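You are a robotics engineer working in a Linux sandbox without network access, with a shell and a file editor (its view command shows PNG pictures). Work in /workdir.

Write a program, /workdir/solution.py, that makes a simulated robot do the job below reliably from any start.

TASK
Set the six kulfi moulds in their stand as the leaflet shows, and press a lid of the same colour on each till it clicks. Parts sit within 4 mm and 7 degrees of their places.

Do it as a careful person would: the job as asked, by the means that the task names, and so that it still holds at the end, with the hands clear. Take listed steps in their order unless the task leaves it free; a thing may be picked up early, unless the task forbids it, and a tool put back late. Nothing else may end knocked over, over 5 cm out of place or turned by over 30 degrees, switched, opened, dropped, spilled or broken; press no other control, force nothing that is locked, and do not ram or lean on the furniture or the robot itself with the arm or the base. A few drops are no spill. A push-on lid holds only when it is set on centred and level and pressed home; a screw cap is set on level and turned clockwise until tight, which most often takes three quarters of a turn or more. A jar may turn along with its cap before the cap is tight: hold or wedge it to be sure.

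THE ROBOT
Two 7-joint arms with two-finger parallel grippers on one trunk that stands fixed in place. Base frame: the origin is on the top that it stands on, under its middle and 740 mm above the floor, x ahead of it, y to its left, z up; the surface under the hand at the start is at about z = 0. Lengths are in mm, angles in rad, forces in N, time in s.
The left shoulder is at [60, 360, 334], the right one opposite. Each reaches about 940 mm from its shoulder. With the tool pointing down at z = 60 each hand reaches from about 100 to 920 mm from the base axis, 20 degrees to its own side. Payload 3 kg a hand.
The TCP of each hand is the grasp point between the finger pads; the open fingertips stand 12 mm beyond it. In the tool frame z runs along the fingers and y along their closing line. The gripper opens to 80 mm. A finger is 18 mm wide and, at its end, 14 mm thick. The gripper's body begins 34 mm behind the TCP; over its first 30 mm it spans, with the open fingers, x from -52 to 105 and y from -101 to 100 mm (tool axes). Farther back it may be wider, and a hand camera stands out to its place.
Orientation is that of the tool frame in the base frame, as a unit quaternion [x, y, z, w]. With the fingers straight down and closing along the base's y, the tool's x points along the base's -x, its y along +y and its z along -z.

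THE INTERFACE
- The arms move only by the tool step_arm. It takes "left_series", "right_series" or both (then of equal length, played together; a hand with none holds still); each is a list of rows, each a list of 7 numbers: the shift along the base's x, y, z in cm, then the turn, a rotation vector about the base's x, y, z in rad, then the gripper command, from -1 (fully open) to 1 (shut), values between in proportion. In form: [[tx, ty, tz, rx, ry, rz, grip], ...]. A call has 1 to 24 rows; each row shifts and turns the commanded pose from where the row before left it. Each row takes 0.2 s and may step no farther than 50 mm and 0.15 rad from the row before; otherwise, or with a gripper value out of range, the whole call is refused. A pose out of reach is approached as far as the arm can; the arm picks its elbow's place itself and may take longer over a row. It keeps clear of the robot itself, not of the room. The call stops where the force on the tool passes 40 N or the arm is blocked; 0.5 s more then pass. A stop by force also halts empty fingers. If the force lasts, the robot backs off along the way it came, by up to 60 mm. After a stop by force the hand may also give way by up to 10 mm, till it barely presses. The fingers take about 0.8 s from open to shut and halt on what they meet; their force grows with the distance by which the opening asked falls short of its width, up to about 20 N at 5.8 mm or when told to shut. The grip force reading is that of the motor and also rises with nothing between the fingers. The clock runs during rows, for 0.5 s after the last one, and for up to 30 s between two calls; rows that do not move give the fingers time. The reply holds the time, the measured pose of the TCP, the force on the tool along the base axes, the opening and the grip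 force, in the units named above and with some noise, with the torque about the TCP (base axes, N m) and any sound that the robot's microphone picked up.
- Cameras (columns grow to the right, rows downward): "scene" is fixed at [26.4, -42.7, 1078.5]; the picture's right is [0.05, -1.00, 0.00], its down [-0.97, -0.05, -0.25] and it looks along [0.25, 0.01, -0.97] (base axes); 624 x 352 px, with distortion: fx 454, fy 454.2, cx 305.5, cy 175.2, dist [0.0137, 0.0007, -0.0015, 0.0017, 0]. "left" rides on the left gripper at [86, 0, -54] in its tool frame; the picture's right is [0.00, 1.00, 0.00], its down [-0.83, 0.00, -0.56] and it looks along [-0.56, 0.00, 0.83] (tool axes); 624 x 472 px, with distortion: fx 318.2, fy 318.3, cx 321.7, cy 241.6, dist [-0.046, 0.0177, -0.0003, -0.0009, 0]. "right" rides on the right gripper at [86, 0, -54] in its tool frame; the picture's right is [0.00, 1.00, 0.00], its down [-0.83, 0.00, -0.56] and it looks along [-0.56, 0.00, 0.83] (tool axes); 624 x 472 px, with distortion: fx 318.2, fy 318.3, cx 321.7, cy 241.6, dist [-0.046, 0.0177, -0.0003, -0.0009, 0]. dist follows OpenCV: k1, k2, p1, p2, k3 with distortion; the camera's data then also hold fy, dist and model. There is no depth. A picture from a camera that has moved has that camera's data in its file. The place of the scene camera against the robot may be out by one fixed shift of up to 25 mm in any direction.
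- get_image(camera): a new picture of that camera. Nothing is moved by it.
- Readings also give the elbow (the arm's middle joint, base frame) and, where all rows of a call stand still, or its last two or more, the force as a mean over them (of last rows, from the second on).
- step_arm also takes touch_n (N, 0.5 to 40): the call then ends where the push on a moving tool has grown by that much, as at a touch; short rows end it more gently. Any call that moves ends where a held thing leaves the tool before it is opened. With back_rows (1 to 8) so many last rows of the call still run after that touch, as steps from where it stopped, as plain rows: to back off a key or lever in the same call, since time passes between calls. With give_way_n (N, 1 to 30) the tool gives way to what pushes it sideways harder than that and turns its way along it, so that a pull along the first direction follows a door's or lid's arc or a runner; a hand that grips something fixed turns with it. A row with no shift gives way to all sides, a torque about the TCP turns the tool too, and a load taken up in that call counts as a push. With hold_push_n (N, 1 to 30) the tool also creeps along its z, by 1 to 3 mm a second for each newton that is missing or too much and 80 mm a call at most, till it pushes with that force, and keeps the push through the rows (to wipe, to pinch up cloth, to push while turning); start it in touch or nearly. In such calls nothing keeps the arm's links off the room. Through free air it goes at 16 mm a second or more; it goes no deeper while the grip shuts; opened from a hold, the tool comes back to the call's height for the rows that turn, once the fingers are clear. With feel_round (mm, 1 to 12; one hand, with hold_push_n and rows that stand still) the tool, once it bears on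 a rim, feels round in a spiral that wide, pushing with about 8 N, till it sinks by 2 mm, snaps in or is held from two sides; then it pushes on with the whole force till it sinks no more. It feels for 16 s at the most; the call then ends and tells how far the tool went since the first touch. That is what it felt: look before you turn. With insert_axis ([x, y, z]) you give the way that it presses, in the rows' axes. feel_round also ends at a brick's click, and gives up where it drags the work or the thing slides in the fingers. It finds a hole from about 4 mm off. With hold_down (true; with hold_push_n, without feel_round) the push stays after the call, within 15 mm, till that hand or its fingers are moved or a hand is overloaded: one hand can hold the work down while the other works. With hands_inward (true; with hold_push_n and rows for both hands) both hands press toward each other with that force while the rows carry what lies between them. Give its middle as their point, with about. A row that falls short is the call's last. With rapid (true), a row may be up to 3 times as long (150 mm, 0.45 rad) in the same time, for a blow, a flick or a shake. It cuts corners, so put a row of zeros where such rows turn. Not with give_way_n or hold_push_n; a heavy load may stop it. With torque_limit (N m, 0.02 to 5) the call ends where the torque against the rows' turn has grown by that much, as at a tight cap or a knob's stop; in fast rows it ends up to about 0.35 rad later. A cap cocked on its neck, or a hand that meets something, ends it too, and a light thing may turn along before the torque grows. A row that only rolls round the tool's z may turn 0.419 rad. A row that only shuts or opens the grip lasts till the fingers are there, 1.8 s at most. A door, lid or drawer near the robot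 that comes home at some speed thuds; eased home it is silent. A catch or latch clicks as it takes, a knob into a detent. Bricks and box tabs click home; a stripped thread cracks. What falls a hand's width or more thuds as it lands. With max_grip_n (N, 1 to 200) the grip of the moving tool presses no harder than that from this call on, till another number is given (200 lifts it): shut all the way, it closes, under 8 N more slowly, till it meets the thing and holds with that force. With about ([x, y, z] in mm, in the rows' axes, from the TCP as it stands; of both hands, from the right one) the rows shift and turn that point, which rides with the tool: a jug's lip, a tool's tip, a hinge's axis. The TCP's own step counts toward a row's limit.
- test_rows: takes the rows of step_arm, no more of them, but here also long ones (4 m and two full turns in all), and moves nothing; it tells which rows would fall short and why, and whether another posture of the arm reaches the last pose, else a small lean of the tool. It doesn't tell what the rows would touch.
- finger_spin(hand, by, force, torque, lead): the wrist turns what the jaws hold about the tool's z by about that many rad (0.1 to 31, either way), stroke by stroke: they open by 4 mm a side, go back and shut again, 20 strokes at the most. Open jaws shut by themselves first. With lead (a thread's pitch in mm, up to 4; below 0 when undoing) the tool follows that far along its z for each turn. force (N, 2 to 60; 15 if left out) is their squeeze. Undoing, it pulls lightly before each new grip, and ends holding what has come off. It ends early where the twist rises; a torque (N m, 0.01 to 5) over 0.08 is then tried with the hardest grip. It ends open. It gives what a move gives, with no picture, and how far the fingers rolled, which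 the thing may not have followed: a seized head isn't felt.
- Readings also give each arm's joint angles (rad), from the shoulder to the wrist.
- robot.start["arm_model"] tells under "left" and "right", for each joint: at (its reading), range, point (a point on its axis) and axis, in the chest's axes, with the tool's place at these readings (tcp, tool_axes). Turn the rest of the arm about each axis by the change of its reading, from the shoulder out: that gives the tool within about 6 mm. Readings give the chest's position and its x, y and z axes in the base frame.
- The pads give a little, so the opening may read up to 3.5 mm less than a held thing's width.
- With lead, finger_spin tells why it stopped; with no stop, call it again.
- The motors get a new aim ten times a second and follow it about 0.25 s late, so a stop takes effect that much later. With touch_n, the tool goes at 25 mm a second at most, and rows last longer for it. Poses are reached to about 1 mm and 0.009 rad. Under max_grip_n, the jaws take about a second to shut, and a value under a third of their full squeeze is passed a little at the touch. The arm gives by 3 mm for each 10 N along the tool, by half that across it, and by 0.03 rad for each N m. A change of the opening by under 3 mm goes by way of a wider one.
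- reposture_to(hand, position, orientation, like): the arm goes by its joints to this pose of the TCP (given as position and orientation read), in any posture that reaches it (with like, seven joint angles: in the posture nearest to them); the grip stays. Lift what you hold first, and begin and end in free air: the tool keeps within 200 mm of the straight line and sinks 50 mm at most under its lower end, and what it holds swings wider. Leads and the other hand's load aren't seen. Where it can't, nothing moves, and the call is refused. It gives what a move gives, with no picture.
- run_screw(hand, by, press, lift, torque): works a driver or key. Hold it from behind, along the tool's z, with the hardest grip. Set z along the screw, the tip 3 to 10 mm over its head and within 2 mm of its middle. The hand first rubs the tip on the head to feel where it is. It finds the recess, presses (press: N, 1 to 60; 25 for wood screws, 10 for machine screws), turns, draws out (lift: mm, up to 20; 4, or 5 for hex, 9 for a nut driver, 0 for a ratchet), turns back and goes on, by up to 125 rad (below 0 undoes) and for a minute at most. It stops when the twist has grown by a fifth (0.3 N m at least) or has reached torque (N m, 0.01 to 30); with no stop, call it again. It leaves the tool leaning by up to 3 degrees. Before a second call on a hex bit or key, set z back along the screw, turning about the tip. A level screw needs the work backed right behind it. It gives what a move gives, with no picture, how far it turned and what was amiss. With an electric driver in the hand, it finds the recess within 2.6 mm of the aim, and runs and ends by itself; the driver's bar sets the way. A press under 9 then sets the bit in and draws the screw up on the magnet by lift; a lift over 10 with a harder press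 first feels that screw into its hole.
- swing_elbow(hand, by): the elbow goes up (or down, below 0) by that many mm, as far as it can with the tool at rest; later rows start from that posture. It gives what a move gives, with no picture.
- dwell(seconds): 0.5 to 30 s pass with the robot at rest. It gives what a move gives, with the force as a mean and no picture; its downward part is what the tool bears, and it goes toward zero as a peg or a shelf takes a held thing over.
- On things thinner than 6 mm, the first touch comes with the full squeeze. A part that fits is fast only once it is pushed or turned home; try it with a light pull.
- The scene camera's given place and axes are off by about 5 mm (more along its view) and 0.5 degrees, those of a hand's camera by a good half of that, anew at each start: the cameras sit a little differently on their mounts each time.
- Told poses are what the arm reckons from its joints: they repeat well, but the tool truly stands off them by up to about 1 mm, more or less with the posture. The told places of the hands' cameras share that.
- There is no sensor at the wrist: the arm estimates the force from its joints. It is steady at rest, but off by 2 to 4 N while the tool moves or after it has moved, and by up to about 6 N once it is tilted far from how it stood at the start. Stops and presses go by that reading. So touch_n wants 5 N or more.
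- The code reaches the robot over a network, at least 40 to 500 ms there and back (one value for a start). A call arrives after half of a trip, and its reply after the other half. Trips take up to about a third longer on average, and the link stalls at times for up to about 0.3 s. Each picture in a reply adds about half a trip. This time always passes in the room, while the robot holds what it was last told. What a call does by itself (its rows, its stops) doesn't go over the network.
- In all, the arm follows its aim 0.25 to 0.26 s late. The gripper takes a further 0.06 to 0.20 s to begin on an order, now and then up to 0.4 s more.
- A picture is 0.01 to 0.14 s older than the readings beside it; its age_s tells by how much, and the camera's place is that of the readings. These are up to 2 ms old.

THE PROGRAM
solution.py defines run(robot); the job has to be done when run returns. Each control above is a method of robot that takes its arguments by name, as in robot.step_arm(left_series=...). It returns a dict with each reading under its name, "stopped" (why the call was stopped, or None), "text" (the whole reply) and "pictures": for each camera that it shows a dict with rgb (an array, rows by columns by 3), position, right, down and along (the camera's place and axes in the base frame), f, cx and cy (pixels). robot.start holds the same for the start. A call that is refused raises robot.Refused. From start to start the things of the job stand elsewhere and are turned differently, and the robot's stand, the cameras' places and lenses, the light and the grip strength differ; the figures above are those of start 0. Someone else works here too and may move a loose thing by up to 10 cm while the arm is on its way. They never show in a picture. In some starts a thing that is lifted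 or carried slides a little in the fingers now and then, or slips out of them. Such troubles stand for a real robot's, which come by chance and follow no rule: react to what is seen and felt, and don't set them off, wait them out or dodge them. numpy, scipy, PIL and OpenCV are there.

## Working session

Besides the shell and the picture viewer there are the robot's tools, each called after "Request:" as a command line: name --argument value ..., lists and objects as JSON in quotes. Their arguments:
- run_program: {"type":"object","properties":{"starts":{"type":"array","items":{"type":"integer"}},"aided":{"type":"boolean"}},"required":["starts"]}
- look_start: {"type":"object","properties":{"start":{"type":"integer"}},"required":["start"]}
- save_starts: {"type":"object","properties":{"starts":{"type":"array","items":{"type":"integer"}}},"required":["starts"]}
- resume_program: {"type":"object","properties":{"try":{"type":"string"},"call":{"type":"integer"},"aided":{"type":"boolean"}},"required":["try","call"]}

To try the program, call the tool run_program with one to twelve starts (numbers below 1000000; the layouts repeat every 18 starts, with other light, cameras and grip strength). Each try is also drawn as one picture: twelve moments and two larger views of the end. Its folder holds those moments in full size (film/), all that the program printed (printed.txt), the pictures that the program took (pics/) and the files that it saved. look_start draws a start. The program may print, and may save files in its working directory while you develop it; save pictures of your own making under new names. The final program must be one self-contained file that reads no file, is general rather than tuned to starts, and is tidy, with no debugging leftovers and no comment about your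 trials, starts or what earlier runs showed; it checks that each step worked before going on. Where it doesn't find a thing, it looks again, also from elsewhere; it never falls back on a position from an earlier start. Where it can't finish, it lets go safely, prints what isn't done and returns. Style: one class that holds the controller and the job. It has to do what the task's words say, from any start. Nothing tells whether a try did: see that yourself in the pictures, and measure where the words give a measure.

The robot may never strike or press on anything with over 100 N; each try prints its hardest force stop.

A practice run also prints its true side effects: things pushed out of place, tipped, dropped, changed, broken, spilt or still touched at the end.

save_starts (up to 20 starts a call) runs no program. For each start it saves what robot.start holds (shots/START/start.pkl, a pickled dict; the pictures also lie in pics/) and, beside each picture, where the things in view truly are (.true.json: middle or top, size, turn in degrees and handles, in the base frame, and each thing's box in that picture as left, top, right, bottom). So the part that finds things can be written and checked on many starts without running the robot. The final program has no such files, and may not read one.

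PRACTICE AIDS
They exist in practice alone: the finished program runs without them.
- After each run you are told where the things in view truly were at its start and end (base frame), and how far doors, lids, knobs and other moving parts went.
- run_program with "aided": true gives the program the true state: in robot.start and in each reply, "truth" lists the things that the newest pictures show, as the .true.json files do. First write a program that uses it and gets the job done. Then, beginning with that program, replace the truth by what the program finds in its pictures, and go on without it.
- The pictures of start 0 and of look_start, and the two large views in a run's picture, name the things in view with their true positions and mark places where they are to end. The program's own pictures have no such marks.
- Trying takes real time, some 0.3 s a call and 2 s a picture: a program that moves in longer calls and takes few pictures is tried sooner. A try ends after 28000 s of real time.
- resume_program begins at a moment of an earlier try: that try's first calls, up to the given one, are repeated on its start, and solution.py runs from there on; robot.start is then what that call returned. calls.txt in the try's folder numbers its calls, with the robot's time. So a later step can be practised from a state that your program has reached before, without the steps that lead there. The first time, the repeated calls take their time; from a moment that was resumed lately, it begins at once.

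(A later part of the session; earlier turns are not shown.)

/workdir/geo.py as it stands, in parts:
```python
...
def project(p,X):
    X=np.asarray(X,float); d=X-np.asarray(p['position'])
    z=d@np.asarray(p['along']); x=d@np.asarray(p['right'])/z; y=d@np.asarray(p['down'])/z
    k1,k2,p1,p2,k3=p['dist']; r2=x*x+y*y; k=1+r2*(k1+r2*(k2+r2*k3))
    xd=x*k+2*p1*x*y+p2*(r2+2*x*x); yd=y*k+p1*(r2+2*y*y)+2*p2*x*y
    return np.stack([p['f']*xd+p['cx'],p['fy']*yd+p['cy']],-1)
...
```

Request:
resume_program --try "004_start0" --call 58 --aided true

```text
start 0: the program ran to its end; ended at 200 s after 75 calls; force stops 0; side effects: kulfi lid is still touched; picture: runs/006_start0/film.png
truly, at the start (base frame, mm): kulfi stand middle [319.0, 2.0, 23.0], turned 47.0 degrees; yellow kulfi mould middle [318.0, 275.0, 43.0], turned 90.0 degrees; green kulfi mould middle [342.0, 342.0, 43.0], turned 140.0 degrees; pink kulfi mould middle [319.0, 196.0, 43.0], turned 90.0 degrees; pink kulfi mould middle [401.0, 275.0, 43.0], turned 90.0 degrees; green kulfi mould middle [221.0, 291.0, 39.0], turned 15.0 degrees; yellow kulfi mould middle [501.0, 396.0, 39.0], turned 105.0 degrees; yellow mould lid middle [571.0, -349.0, 8.0], turned -152.0 degrees; green mould lid middle [535.0, -271.0, 8.0], turned -93.0 degrees; pink mould lid middle [241.0, -303.0, 8.0], turned -11.0 degrees; pink mould lid middle [364.0, -434.0, 8.0], turned 90.0 degrees; green mould lid middle [365.0, -253.0, 12.0], turned -84.0 degrees; yellow mould lid middle [211.0, -183.0, 8.0], turned -158.0 degrees; kulfi leaflet middle [615.0, -3.0, 133.0], turned -102.0 degrees; small black tray middle [360.0, 275.0, 7.0], turned -90.0 degrees; stone mortar middle [700.0, -440.0, 45.0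], turned -90.0 degrees
truly, at the end (base frame, mm): kulfi stand middle [319.0, 2.0, 23.0], turned 47.0 degrees; yellow kulfi mould middle [394.0, 30.0, 46.0], turned 52.0 degrees; green kulfi mould middle [342.0, 342.0, 43.0], turned 140.0 degrees; pink kulfi mould middle [295.0, -75.0, 46.0], turned 90.0 degrees; pink kulfi mould middle [342.0, 79.0, 46.0], turned 89.0 degrees; green kulfi mould middle [221.0, 291.0, 39.0], turned 15.0 degrees; yellow kulfi mould middle [501.0, 396.0, 39.0], turned 105.0 degrees; pink mould lid middle [241.0, -303.0, 8.0], turned -11.0 degrees; green mould lid middle [391.0, 30.0, 101.0], turned -77.0 degrees; yellow mould lid middle [211.0, -183.0, 8.0], turned -158.0 degrees; kulfi leaflet middle [615.0, -3.0, 133.0], turned -102.0 degrees; small black tray middle [360.0, 275.0, 7.0], turned -90.0 degrees; small grey tray middle [360.0, -275.0, 7.0], turned -90.0 degrees; yellow dishcloth middle [490.0, 556.0, 18.0], its own corners [[447.0, 566.0, 6.0], [489.0, 481.0, 1.0], [544.0, 589.0, 6.0], [499.0, 669.0, 2.0]], 25% lying open; red checked cloth middle [301.0, 570.0, 24.0], its own corners [[383.0, 573.0, 1.0], [331.0, 473.0, 1.0], [215.0, 457.0, 18.0], [347.0, 616.0, 1.0]], 21% lying open
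], 'range': [[-2.86234, 2.86234], [-1.72788, 1.72788], [-2.86234, 2.86234], [0.10472, 3.03687], [-2.86234, 2.86234], [-0.57596, 3.12414], [-3.64774, 2.07694]], 'point': [[60.0, -360.0, 0.0], [60.0, -360.0, 0.0], [43.3, -361.7, 315.6], [123.8, -344.5, 320.0], [490.0, -267.0, 200.9], [490.0, -267.0, 200.9], [576.3, -248.8, 94.0]], 'axis': [[0.0, 0.0, 1.0], [-0.1024, 0.9947, 0.0], [-0.053, -0.0055, 0.9986], [-0.2089, 0.9779, -0.0057], [0.8494, 0.1785, -0.4966], [-0.205, 0.9788, 0.0013], [0.0013, 0.0016, -1.0]], 'slides': [False, False, False, False, False, False, False], 'tcp': [576.4, -248.6, -6.0], 'tool_axes': [[-1.0, -0.003, -0.0013], [-0.003, 1.0, 0.0016], [0.0013, 0.0016, -1.0]]}}}
(0, 1) [0.8 2.2] -> [ 1.   1.8 97.9] [-0.8, 0.7, 0.8] True None [([395.0, 30.0, 46.0], 0), ([396.0, 32.0, 92.0], 0)]
(0, -1) [ 0.2 -1.4] -> [ 0.  -1.  91.9] [1.9, 0.4, -0.5] False None [([395.0, 29.0, 46.0], 0), ([395.0, 29.0, 86.0], 1)]
(0, 2) [-0.2  2.6] -> [ 0.3  2.4 98.2] [-1.6, 0.5, 0.4] True None [([395.0, 30.0, 46.0], 0), ([395.0, 32.0, 93.0], 0)]
(0, -2) [-0.3 -1.9] -> [-0.5 -2.2 91.2] [-1.1, 0.7, 0.1] False None [([395.0, 29.0, 46.0], 1), ([394.0, 28.0, 86.0], 0)]
(0, 3) [-0.1  3.3] -> [ 0.8  3.1 98.4] [-0.3, 1.7, 0.8] True None [([395.0, 29.0, 46.0], 0), ([395.0, 33.0, 93.0], 1)]
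(0, -3) [-0.3 -2.7] -> [ 0.5 -2.  97.3] [-1.3, 1.7, 0.7] True None [([395.0, 29.0, 46.0], 0), ([395.0, 28.0, 92.0], 1)]
(0, 0) [-0.5  0.5] -> [-0.3 -0.2 91.8] [-0.1, 0.6, 0.1] False None [([395.0, 30.0, 46.0], 0), ([394.0, 30.0, 86.0], 1)]
(1, 0) [1.9 0.3] -> [ 1.1  0.2 91.1] [-0.3, 2.0, -1.2] False None [([395.0, 30.0, 46.0], 0), ([396.0, 30.0, 86.0], 3)]
(-1, 0) [-0.8 -0.2] -> [-1.2 -0.3 91.9] [-0.2, 1.9, -0.3] False None [([394.0, 30.0, 46.0], 0), ([393.0, 30.0, 86.0], 3)]
(1.7, 0) [1.8 0.2] -> [ 1.6  0.4 91.9] [-0.7, -0.3, 0.5] True None [([395.0, 30.0, 46.0], 0), ([397.0, 30.0, 87.0], 12)]
(-1.7, 0) [-1.5  0. ] -> [-2.   0.  90.7] [0.5, -0.1, 0.4] False None [([394.0, 30.0, 46.0], 1), ([392.0, 30.0, 86.0], 10)]
(2.5, 0) [2.9 0.1] -> [ 3.4  0.4 94.8] [0.4, -0.1, 7.1] False None [([394.0, 29.0, 46.0], 1), ([398.0, 30.0, 90.0], 7)]
(-2.5, 0) [-2.2  0.5] -> [-1.9  0.2 99.2] [-0.5, 0.7, 1.8] True None [([394.0, 30.0, 46.0], 0), ([393.0, 30.0, 95.0], 4)]
(3.2, 0) [ 3.2 -1.1] -> [ 3.2  0.2 94.8] [0.1, 1.1, 0.5] True None [([394.0, 30.0, 46.0], 0), ([398.0, 30.0, 91.0], 6)]
(-3.2, 0) [-2.8  0. ] -> [-2.5  0.2 97.5] [0.2, 0.7, 0.3] True None [([394.0, 30.0, 46.0], 0), ([392.0, 30.0, 94.0], 1)]
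```

```bash
cd /workdir; d=$(ls -d runs/* | tail -1); cat $d/printed.txt | cut -c1-220
```

```text
start 90.4 [393.5, 30.3, 112.6] F [1.7, 0.3, 1.1] T [-0.07, 0.17, 0.3] gap 50.4 19.9 stop None {'arm_model': {'left': {'at': [0.07627, 0.11641, 0.05079, 2.12895, -0.00698, 0.89535, 0.13352], 'range': [[-2.86234, 2.86234]
(0, 1) [0.8 2.2] -> [ 1.   1.8 97.9] [-0.8, 0.7, 0.8] True None [([395.0, 30.0, 46.0], 0), ([396.0, 32.0, 92.0], 0)]
(0, -1) [ 0.2 -1.4] -> [ 0.  -1.  91.9] [1.9, 0.4, -0.5] False None [([395.0, 29.0, 46.0], 0), ([395.0, 29.0, 86.0], 1)]
(0, 2) [-0.2  2.6] -> [ 0.3  2.4 98.2] [-1.6, 0.5, 0.4] True None [([395.0, 30.0, 46.0], 0), ([395.0, 32.0, 93.0], 0)]
(0, -2) [-0.3 -1.9] -> [-0.5 -2.2 91.2] [-1.1, 0.7, 0.1] False None [([395.0, 29.0, 46.0], 1), ([394.0, 28.0, 86.0], 0)]
(0, 3) [-0.1  3.3] -> [ 0.8  3.1 98.4] [-0.3, 1.7, 0.8] True None [([395.0, 29.0, 46.0], 0), ([395.0, 33.0, 93.0], 1)]
(0, -3) [-0.3 -2.7] -> [ 0.5 -2.  97.3] [-1.3, 1.7, 0.7] True None [([395.0, 29.0, 46.0], 0), ([395.0, 28.0, 92.0], 1)]
(0, 0) [-0.5  0.5] -> [-0.3 -0.2 91.8] [-0.1, 0.6, 0.1] False None [([395.0, 30.0, 46.0], 0), ([394.0, 30.0, 86.0], 1)]
(1, 0) [1.9 0.3] -> [ 1.1  0.2 91.1] [-0.3, 2.0, -1.2] False None [([395.0, 30.0, 46.0], 0), ([396.0, 30.0, 86.0], 3)]
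(-1, 0) [-0.8 -0.2] -> [-1.2 -0.3 91.9] [-0.2, 1.9, -0.3] False None [([394.0, 30.0, 46.0], 0), ([393.0, 30.0, 86.0], 3)]
(1.7, 0) [1.8 0.2] -> [ 1.6  0.4 91.9] [-0.7, -0.3, 0.5] True None [([395.0, 30.0, 46.0], 0), ([397.0, 30.0, 87.0], 12)]
(-1.7, 0) [-1.5  0. ] -> [-2.   0.  90.7] [0.5, -0.1, 0.4] False None [([394.0, 30.0, 46.0], 1), ([392.0, 30.0, 86.0], 10)]
(2.5, 0) [2.9 0.1] -> [ 3.4  0.4 94.8] [0.4, -0.1, 7.1] False None [([394.0, 29.0, 46.0], 1), ([398.0, 30.0, 90.0], 7)]
(-2.5, 0) [-2.2  0.5] -> [-1.9  0.2 99.2] [-0.5, 0.7, 1.8] True None [([394.0, 30.0, 46.0], 0), ([393.0, 30.0, 95.0], 4)]
(3.2, 0) [ 3.2 -1.1] -> [ 3.2  0.2 94.8] [0.1, 1.1, 0.5] True None [([394.0, 30.0, 46.0], 0), ([398.0, 30.0, 91.0], 6)]
(-3.2, 0) [-2.8  0. ] -> [-2.5  0.2 97.5] [0.2, 0.7, 0.3] True None [([394.0, 30.0, 46.0], 0), ([392.0, 30.0, 94.0], 1)]
```

```bash
cd /workdir; cat > t2.py <<'E'
from geo import *
np.set_printoptions(precision=3,suppress=True,linewidth=200)
for i in (0,1,4):
    D=pickle.load(open(f'runs/005_start{i}/survey.pkl','rb'))
    for h in ('left','right'):
        o=[];a=[]
        for k,d in D.items():
            if d['hand']==h:
                p=d['pic'];T,R=d['pose']; o.append(R.T@(p['position']-T)); a.append(R.T@p['along'])
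        print(i,h,np.mean(o,0),np.std(o,0),np.mean(a,0),np.std(a,0),p['f'],p['cx'],p['cy'],p['dist'])
# colours
for i in range(9):
    D=pickle.load(open(f'runs/005_start{i}/survey.pkl','rb'))
    for k in ('L3','R1'):
        d=D[k];p=d['pic'];im=p['rgb'].astype(np.float32)
        hsv=cv2.cvtColor(im/255,cv2.COLOR_RGB2HSV)
        s=''
        seen=set()
        for t in d['truth']:
            if t['name'].endswith('mould lid') and t['name'] not in seen or (t['name']=='kulfi stand'):
                u,v=project(p,[*t['centre'][:2],t['foot_top_z'][1]]).astype(int)
                if 3<u<620 and 3<v<320:
                    seen.add(t['name']); x=np.median(hsv[v-2:v+3,u-2:u+3].reshape(-1,3),0); s+=f" {t['name'][:4]} {x[0]:.0f} {x[1]:.2f} {x[2]:.2f} |"
        w=hsv[40:140,200:420].reshape(-1,3)
        f=im[420:440,75:90].reshape(-1,3).mean(0)
        print(i,k,'wood',np.percentile(w[:,0],(25,50,75)).round(),np.median(w[:,1]).round(2),'fing',(f/f.mean()).round(2),s)
E
python3 t2.py
```

```text
0 left [ 86.708  -0.294 -54.872] [0.535 0.377 0.259] [-0.562  0.001  0.827] [0.002 0.001 0.001] 318.2 321.7 241.6 [-0.046  0.018 -0.    -0.001  0.   ]
0 right [ 86.781  -0.735 -54.517] [0.54  1.112 0.266] [-0.562 -0.001  0.827] [0.001 0.001 0.001] 318.2 321.7 241.6 [-0.046  0.018 -0.    -0.001  0.   ]
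1 left [ 85.79    0.011 -55.418] [0.411 0.462 0.236] [-0.561  0.001  0.828] [0.001 0.001 0.001] 318.2 321.7 241.6 [-0.046  0.018 -0.    -0.001  0.   ]
1 right [ 85.217   0.666 -54.778] [0.732 1.255 0.547] [-0.561  0.001  0.828] [0.003 0.001 0.002] 318.2 321.7 241.6 [-0.046  0.018 -0.    -0.001  0.   ]
4 left [ 86.852  -0.08  -54.94 ] [0.741 0.537 0.387] [-0.562  0.     0.827] [0.001 0.001 0.001] 318.2 321.7 241.6 [-0.046  0.018 -0.    -0.001  0.   ]
4 right [ 86.995  -0.861 -54.223] [0.624 1.285 0.337] [-0.562 -0.001  0.827] [0.001 0.001 0.001] 318.2 321.7 241.6 [-0.046  0.018 -0.    -0.001  0.   ]
0 L3 wood [21. 22. 24.] 0.31 fing [0.9  0.99 1.11]  kulf 216 0.20 0.73 | pink 328 0.47 0.77 | gree 128 0.50 0.53 | yell 46 0.71 0.69 |
0 R1 wood [22. 24. 26.] 0.35 fing [0.97 1.01 1.02]  kulf 212 0.11 0.57 | pink 336 0.42 0.87 | gree 125 0.41 0.60 | yell 43 0.65 0.80 |
1 L3 wood [23. 24. 25.] 0.46 fing [1. 1. 1.]  kulf 15 0.02 0.74 | yell 44 0.82 1.00 | gree 111 0.49 0.62 | pink 343 0.54 0.99 |
1 R1 wood [24. 25. 26.] 0.45 fing [1.03 1.   0.97]  kulf 45 0.03 0.62 | yell 42 0.75 0.96 | gree 109 0.39 0.65 | pink 344 0.51 0.93 |
2 L3 wood [24. 25. 26.] 0.45 fing [0.98 1.01 1.02]  kulf 203 0.05 0.75 | gree 116 0.50 0.55 | pink 340 0.54 0.83 | yell 44 0.81 0.77 |
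2 R1 wood [23. 24. 26.] 0.42 fing [1.   1.01 1.  ]  kulf 240 0.02 0.75 | yell 45 0.77 1.00 | gree 112 0.41 0.76 | pink 336 0.34 1.00 |
3 L3 wood [ 25.  26. 180.] 0.43 fing [0.98 1.01 1.01]  kulf 192 0.04 0.56 | gree 117 0.37 0.57 | pink 341 0.55 0.77 |
3 R1 wood [22. 24. 25.] 0.38 fing [0.98 1.   1.02]  kulf 218 0.05 0.59 | gree 119 0.35 0.65 | pink 339 0.52 0.85 | yell 43 0.71 0.85 |
4 L3 wood [24. 25. 25.] 0.52 fing [1.05 1.01 0.95]  kulf 30 0.09 0.80 | pink 347 0.50 0.96 | gree 107 0.53 0.63 | yell 43 0.73 0.97 |
4 R1 wood [25. 26. 27.] 0.45 fing [0.98 1.01 1.01]  kulf 180 0.01 0.80 | gree 115 0.50 0.54 | pink 342 0.47 0.84 | yell 45 0.77 0.85 |
5 L3 wood [22. 23. 25.] 0.39 fing [0.99 1.   1.01]  kulf 212 0.09 0.75 | yell 47 0.73 1.00 | gree 123 0.33 0.69 |
5 R1 wood [21. 22. 24.] 0.39 fing [1. 1. 1.]  kulf 233 0.05 0.69 | yell 42 0.71 0.96 | gree 116 0.39 0.63 | pink 338 0.27 1.00 |
6 L3 wood [20. 21. 22.] 0.45 fing [1.   0.99 1.01]  kulf 300 0.03 0.51 | yell 41 0.75 0.86 | pink 342 0.46 0.85 | gree 113 0.50 0.56 |
6 R1 wood [21. 23. 25.] 0.37 fing [0.96 1.   1.05]  kulf 221 0.09 0.64 | yell 43 0.44 0.89 | pink 337 0.46 0.84 | gree 120 0.44 0.59 |
7 L3 wood [ 21.  22. 290.] 0.43 fing [1.01 0.99 1.  ]  kulf 320 0.03 0.90 | yell 41 0.79 0.94 | gree 112 0.48 0.51 |
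7 R1 wood [21. 22. 24.] 0.37 fing [0.97 1.   1.03]  kulf 219 0.09 0.51 | yell 43 0.70 0.82 | gree 127 0.19 0.73 |
8 L3 wood [23. 24. 25.] 0.49 fing [1.02 1.   0.97]  kulf 26 0.04 0.63 | gree 109 0.53 0.54 | pink 346 0.52 0.79 |
8 R1 wood [22. 23. 24.] 0.43 fing [1. 1. 1.]  kulf 240 0.01 0.64 | gree 112 0.41 0.62 | pink 342 0.48 0.89 |
```

```bash
cd /workdir; cat > t3.py <<'E'
from geo import *
from scipy.spatial.transform import Rotation as Rot
np.set_printoptions(precision=2,suppress=True,linewidth=200)
for i in range(0,6):
    s=pickle.load(open(f'shots/{i}/start.pkl','rb'))
    o=''
    for h in ('left','right'):
        R=Rot.from_quat(s[h+'_orientation']).as_matrix();p=s['pictures'][h]
        A=np.array([p['right'],p['down'],p['along']])
        o+=f"{R.T@(p['position']-s[h+'_position'])} {1000*(R.T@p['along'])} | "
    print(i,o)
D=pickle.load(open(f'runs/005_start0/survey.pkl','rb'))
M=np.array([[0,1,0],[-.827,0,-.5622],[-.5622,0,.827]])
for k,d in D.items():
    p=d['pic'];T,R=d['pose']; A=np.array([p['right'],p['down'],p['along']]); Rc=A.T@M
    print(k,R.T@(p['position']-T),Rc.T@(p['position']-T),1000*Rot.from_matrix(R.T@Rc).as_rotvec(),T,p['age_s'])
E
python3 t3.py
```

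```text
0 [ 86.59   0.35 -55.27] [-561.75   -0.95  827.33] | [ 87.2   -1.14 -54.58] [-561.75   -0.7   827.33] | 
1 [ 85.2  -0.3 -54.9] [-561.6    1.7  827.4] | [ 85.2   1.2 -54.4] [-561.7    1.7  827.4] | 
2 [ 86.    -0.23 -54.7 ] [-561.5    -0.92  827.5 ] | [ 85.1   0.2 -54.5] [-560.8   -0.4  827.9] | 
3 [ 85.4   0.2 -55.2] [-562.9    2.   826.5] | [ 85.7    1.42 -54.9 ] [-562.8     1.28  826.6 ] | 
4 [ 87.2   0.1 -55.4] [-563.1    0.   826.4] | [ 87.11  -1.5  -54.33] [-562.95   -0.1   826.48] | 
5 [ 86.8    0.41 -54.9 ] [-561.5    -0.66  827.5 ] | [ 87.2   -0.63 -54.5 ] [-561.5     0.08  827.5 ] | 
L0 [ 86.    -0.05 -55.27] [ 86.2   -0.01 -54.96] [-0.81  3.62  0.09] [480.1 300.1 350.1] 0.024
R0 [ 86.39  -1.08 -54.78] [ 86.5   -1.04 -54.62] [ 1.52  1.89 -1.33] [ 480.  -299.7  350.6] 0.036
L1 [ 86.73  -0.47 -54.86] [ 86.97  -0.43 -54.5 ] [ 0.49  4.23 -0.74] [400.6 330.7 350.1] 0.015
R1 [ 86.76  -1.07 -54.55] [ 86.96  -1.2  -54.23] [2.42 3.65 0.04] [ 400.3 -330.6  349.5] 0.033
L2 [ 87.07  -0.2  -54.72] [ 87.02  -0.17 -54.79] [ 0.49 -0.75 -0.58] [450.2  41.4 349.3] 0.015
L3 [ 87.61   0.02 -54.38] [ 87.59  -0.01 -54.42] [ 0.71 -0.47 -0.12] [400.4  38.4 350.5] 0.035
Lc0 [ 86.97   0.22 -54.87] [ 86.95   0.35 -54.89] [ 1.09 -0.31 -2.21] [317.8   1.3 189.9] 0.042
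Lc1 [ 86.53  -0.94 -55.09] [ 86.53  -0.5  -55.1 ] [-0.61 -0.06 -4.69] [320.1   3.2 189.1] 0.032
Lc2 [ 86.03  -0.64 -54.9 ] [ 85.97  -0.49 -54.99] [ 1.21 -1.11 -2.54] [318.6   1.6 190.5] 0.025
R2 [ 86.84  -1.49 -54.11] [ 86.78  -1.49 -54.23] [-0.03 -1.26 -0.04] [449.8 -39.2 350.4] 0.029
R3 [ 87.29  -1.46 -54.97] [ 87.32  -1.51 -54.91] [0.12 0.63 0.43] [400.1 -40.3 349.8] 0.025
Rc0 [ 85.99  -1.7  -54.42] [ 85.95  -1.66 -54.47] [-0.51 -0.57 -0.15] [318.8   2.  190.9] 0.017
Rc1 [ 87.73  -0.05 -54.29] [ 87.74  -0.26 -54.27] [-0.3   0.22  2.56] [319.4   2.2 189.8] 0.047
Rc2 [ 86.47   1.7  -54.5 ] [ 86.47   1.39 -54.5 ] [-0.84  0.07  4.19] [319.5   1.9 189.2] 0.02
```

```bash
cd /workdir; python3 -c "
import cv2,numpy as np,pickle
r='runs/004_start0/'
def c(n,x,y,w=150,h=150,k=3): return cv2.resize(cv2.imread(r+n+'.png')[y:y+h,x:x+w],None,fx=k,fy=k,interpolation=cv2.INTER_CUBIC)
a=np.hstack([c('a0',245,140),c('g0',245,120),c('m0',245,165),c('f1',245,150)])
b=np.hstack([c('j0',200,190,240,240,2.5),c('j1',200,190,240,240,2.5),c('d1',200,220,240,240,2.5)])
cv2.imwrite('v/a.png',np.vstack([a,b]))
"
```

```text
(no output)
```

View /workdir/v/a.png

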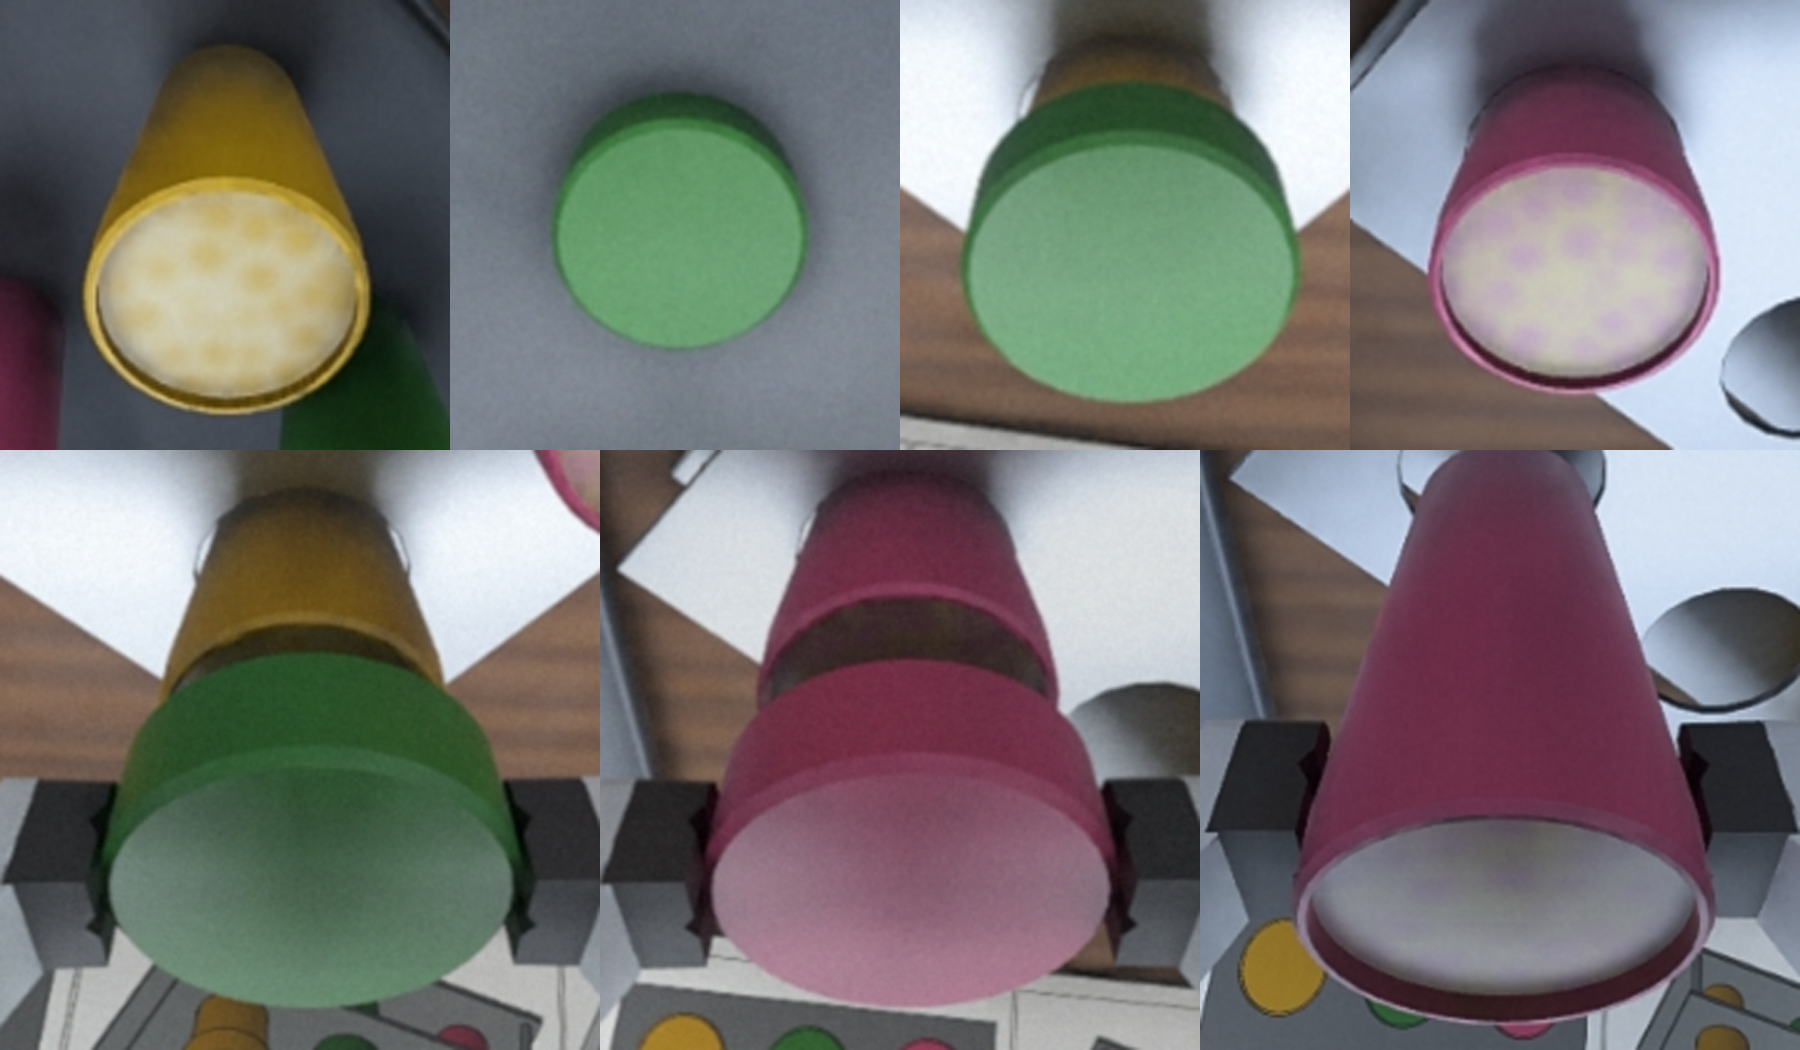

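```bash
cd /workdir; ls; mkdir -p src
cat > t4.py <<'E'
from geo import *
D=pickle.load(open('runs/005_start4/survey.pkl','rb'))
ims=[D[k]['pic']['rgb'] for k in ('Lc0','Lc1','Lc2','Rc0','Rc1','Rc2')]
cv2.imwrite('v/a.png',cv2.resize(np.vstack([np.hstack(ims[:3]),np.hstack(ims[3:])])[...,::-1],None,fx=.75,fy=.75,interpolation=cv2.INTER_AREA))
E
python3 t4.py
```

```text
base.py
geo.py
lay.py
mont.py
pics
runs
shots
solution.py
start0
t1.py
t2.py
t3.py
v
```

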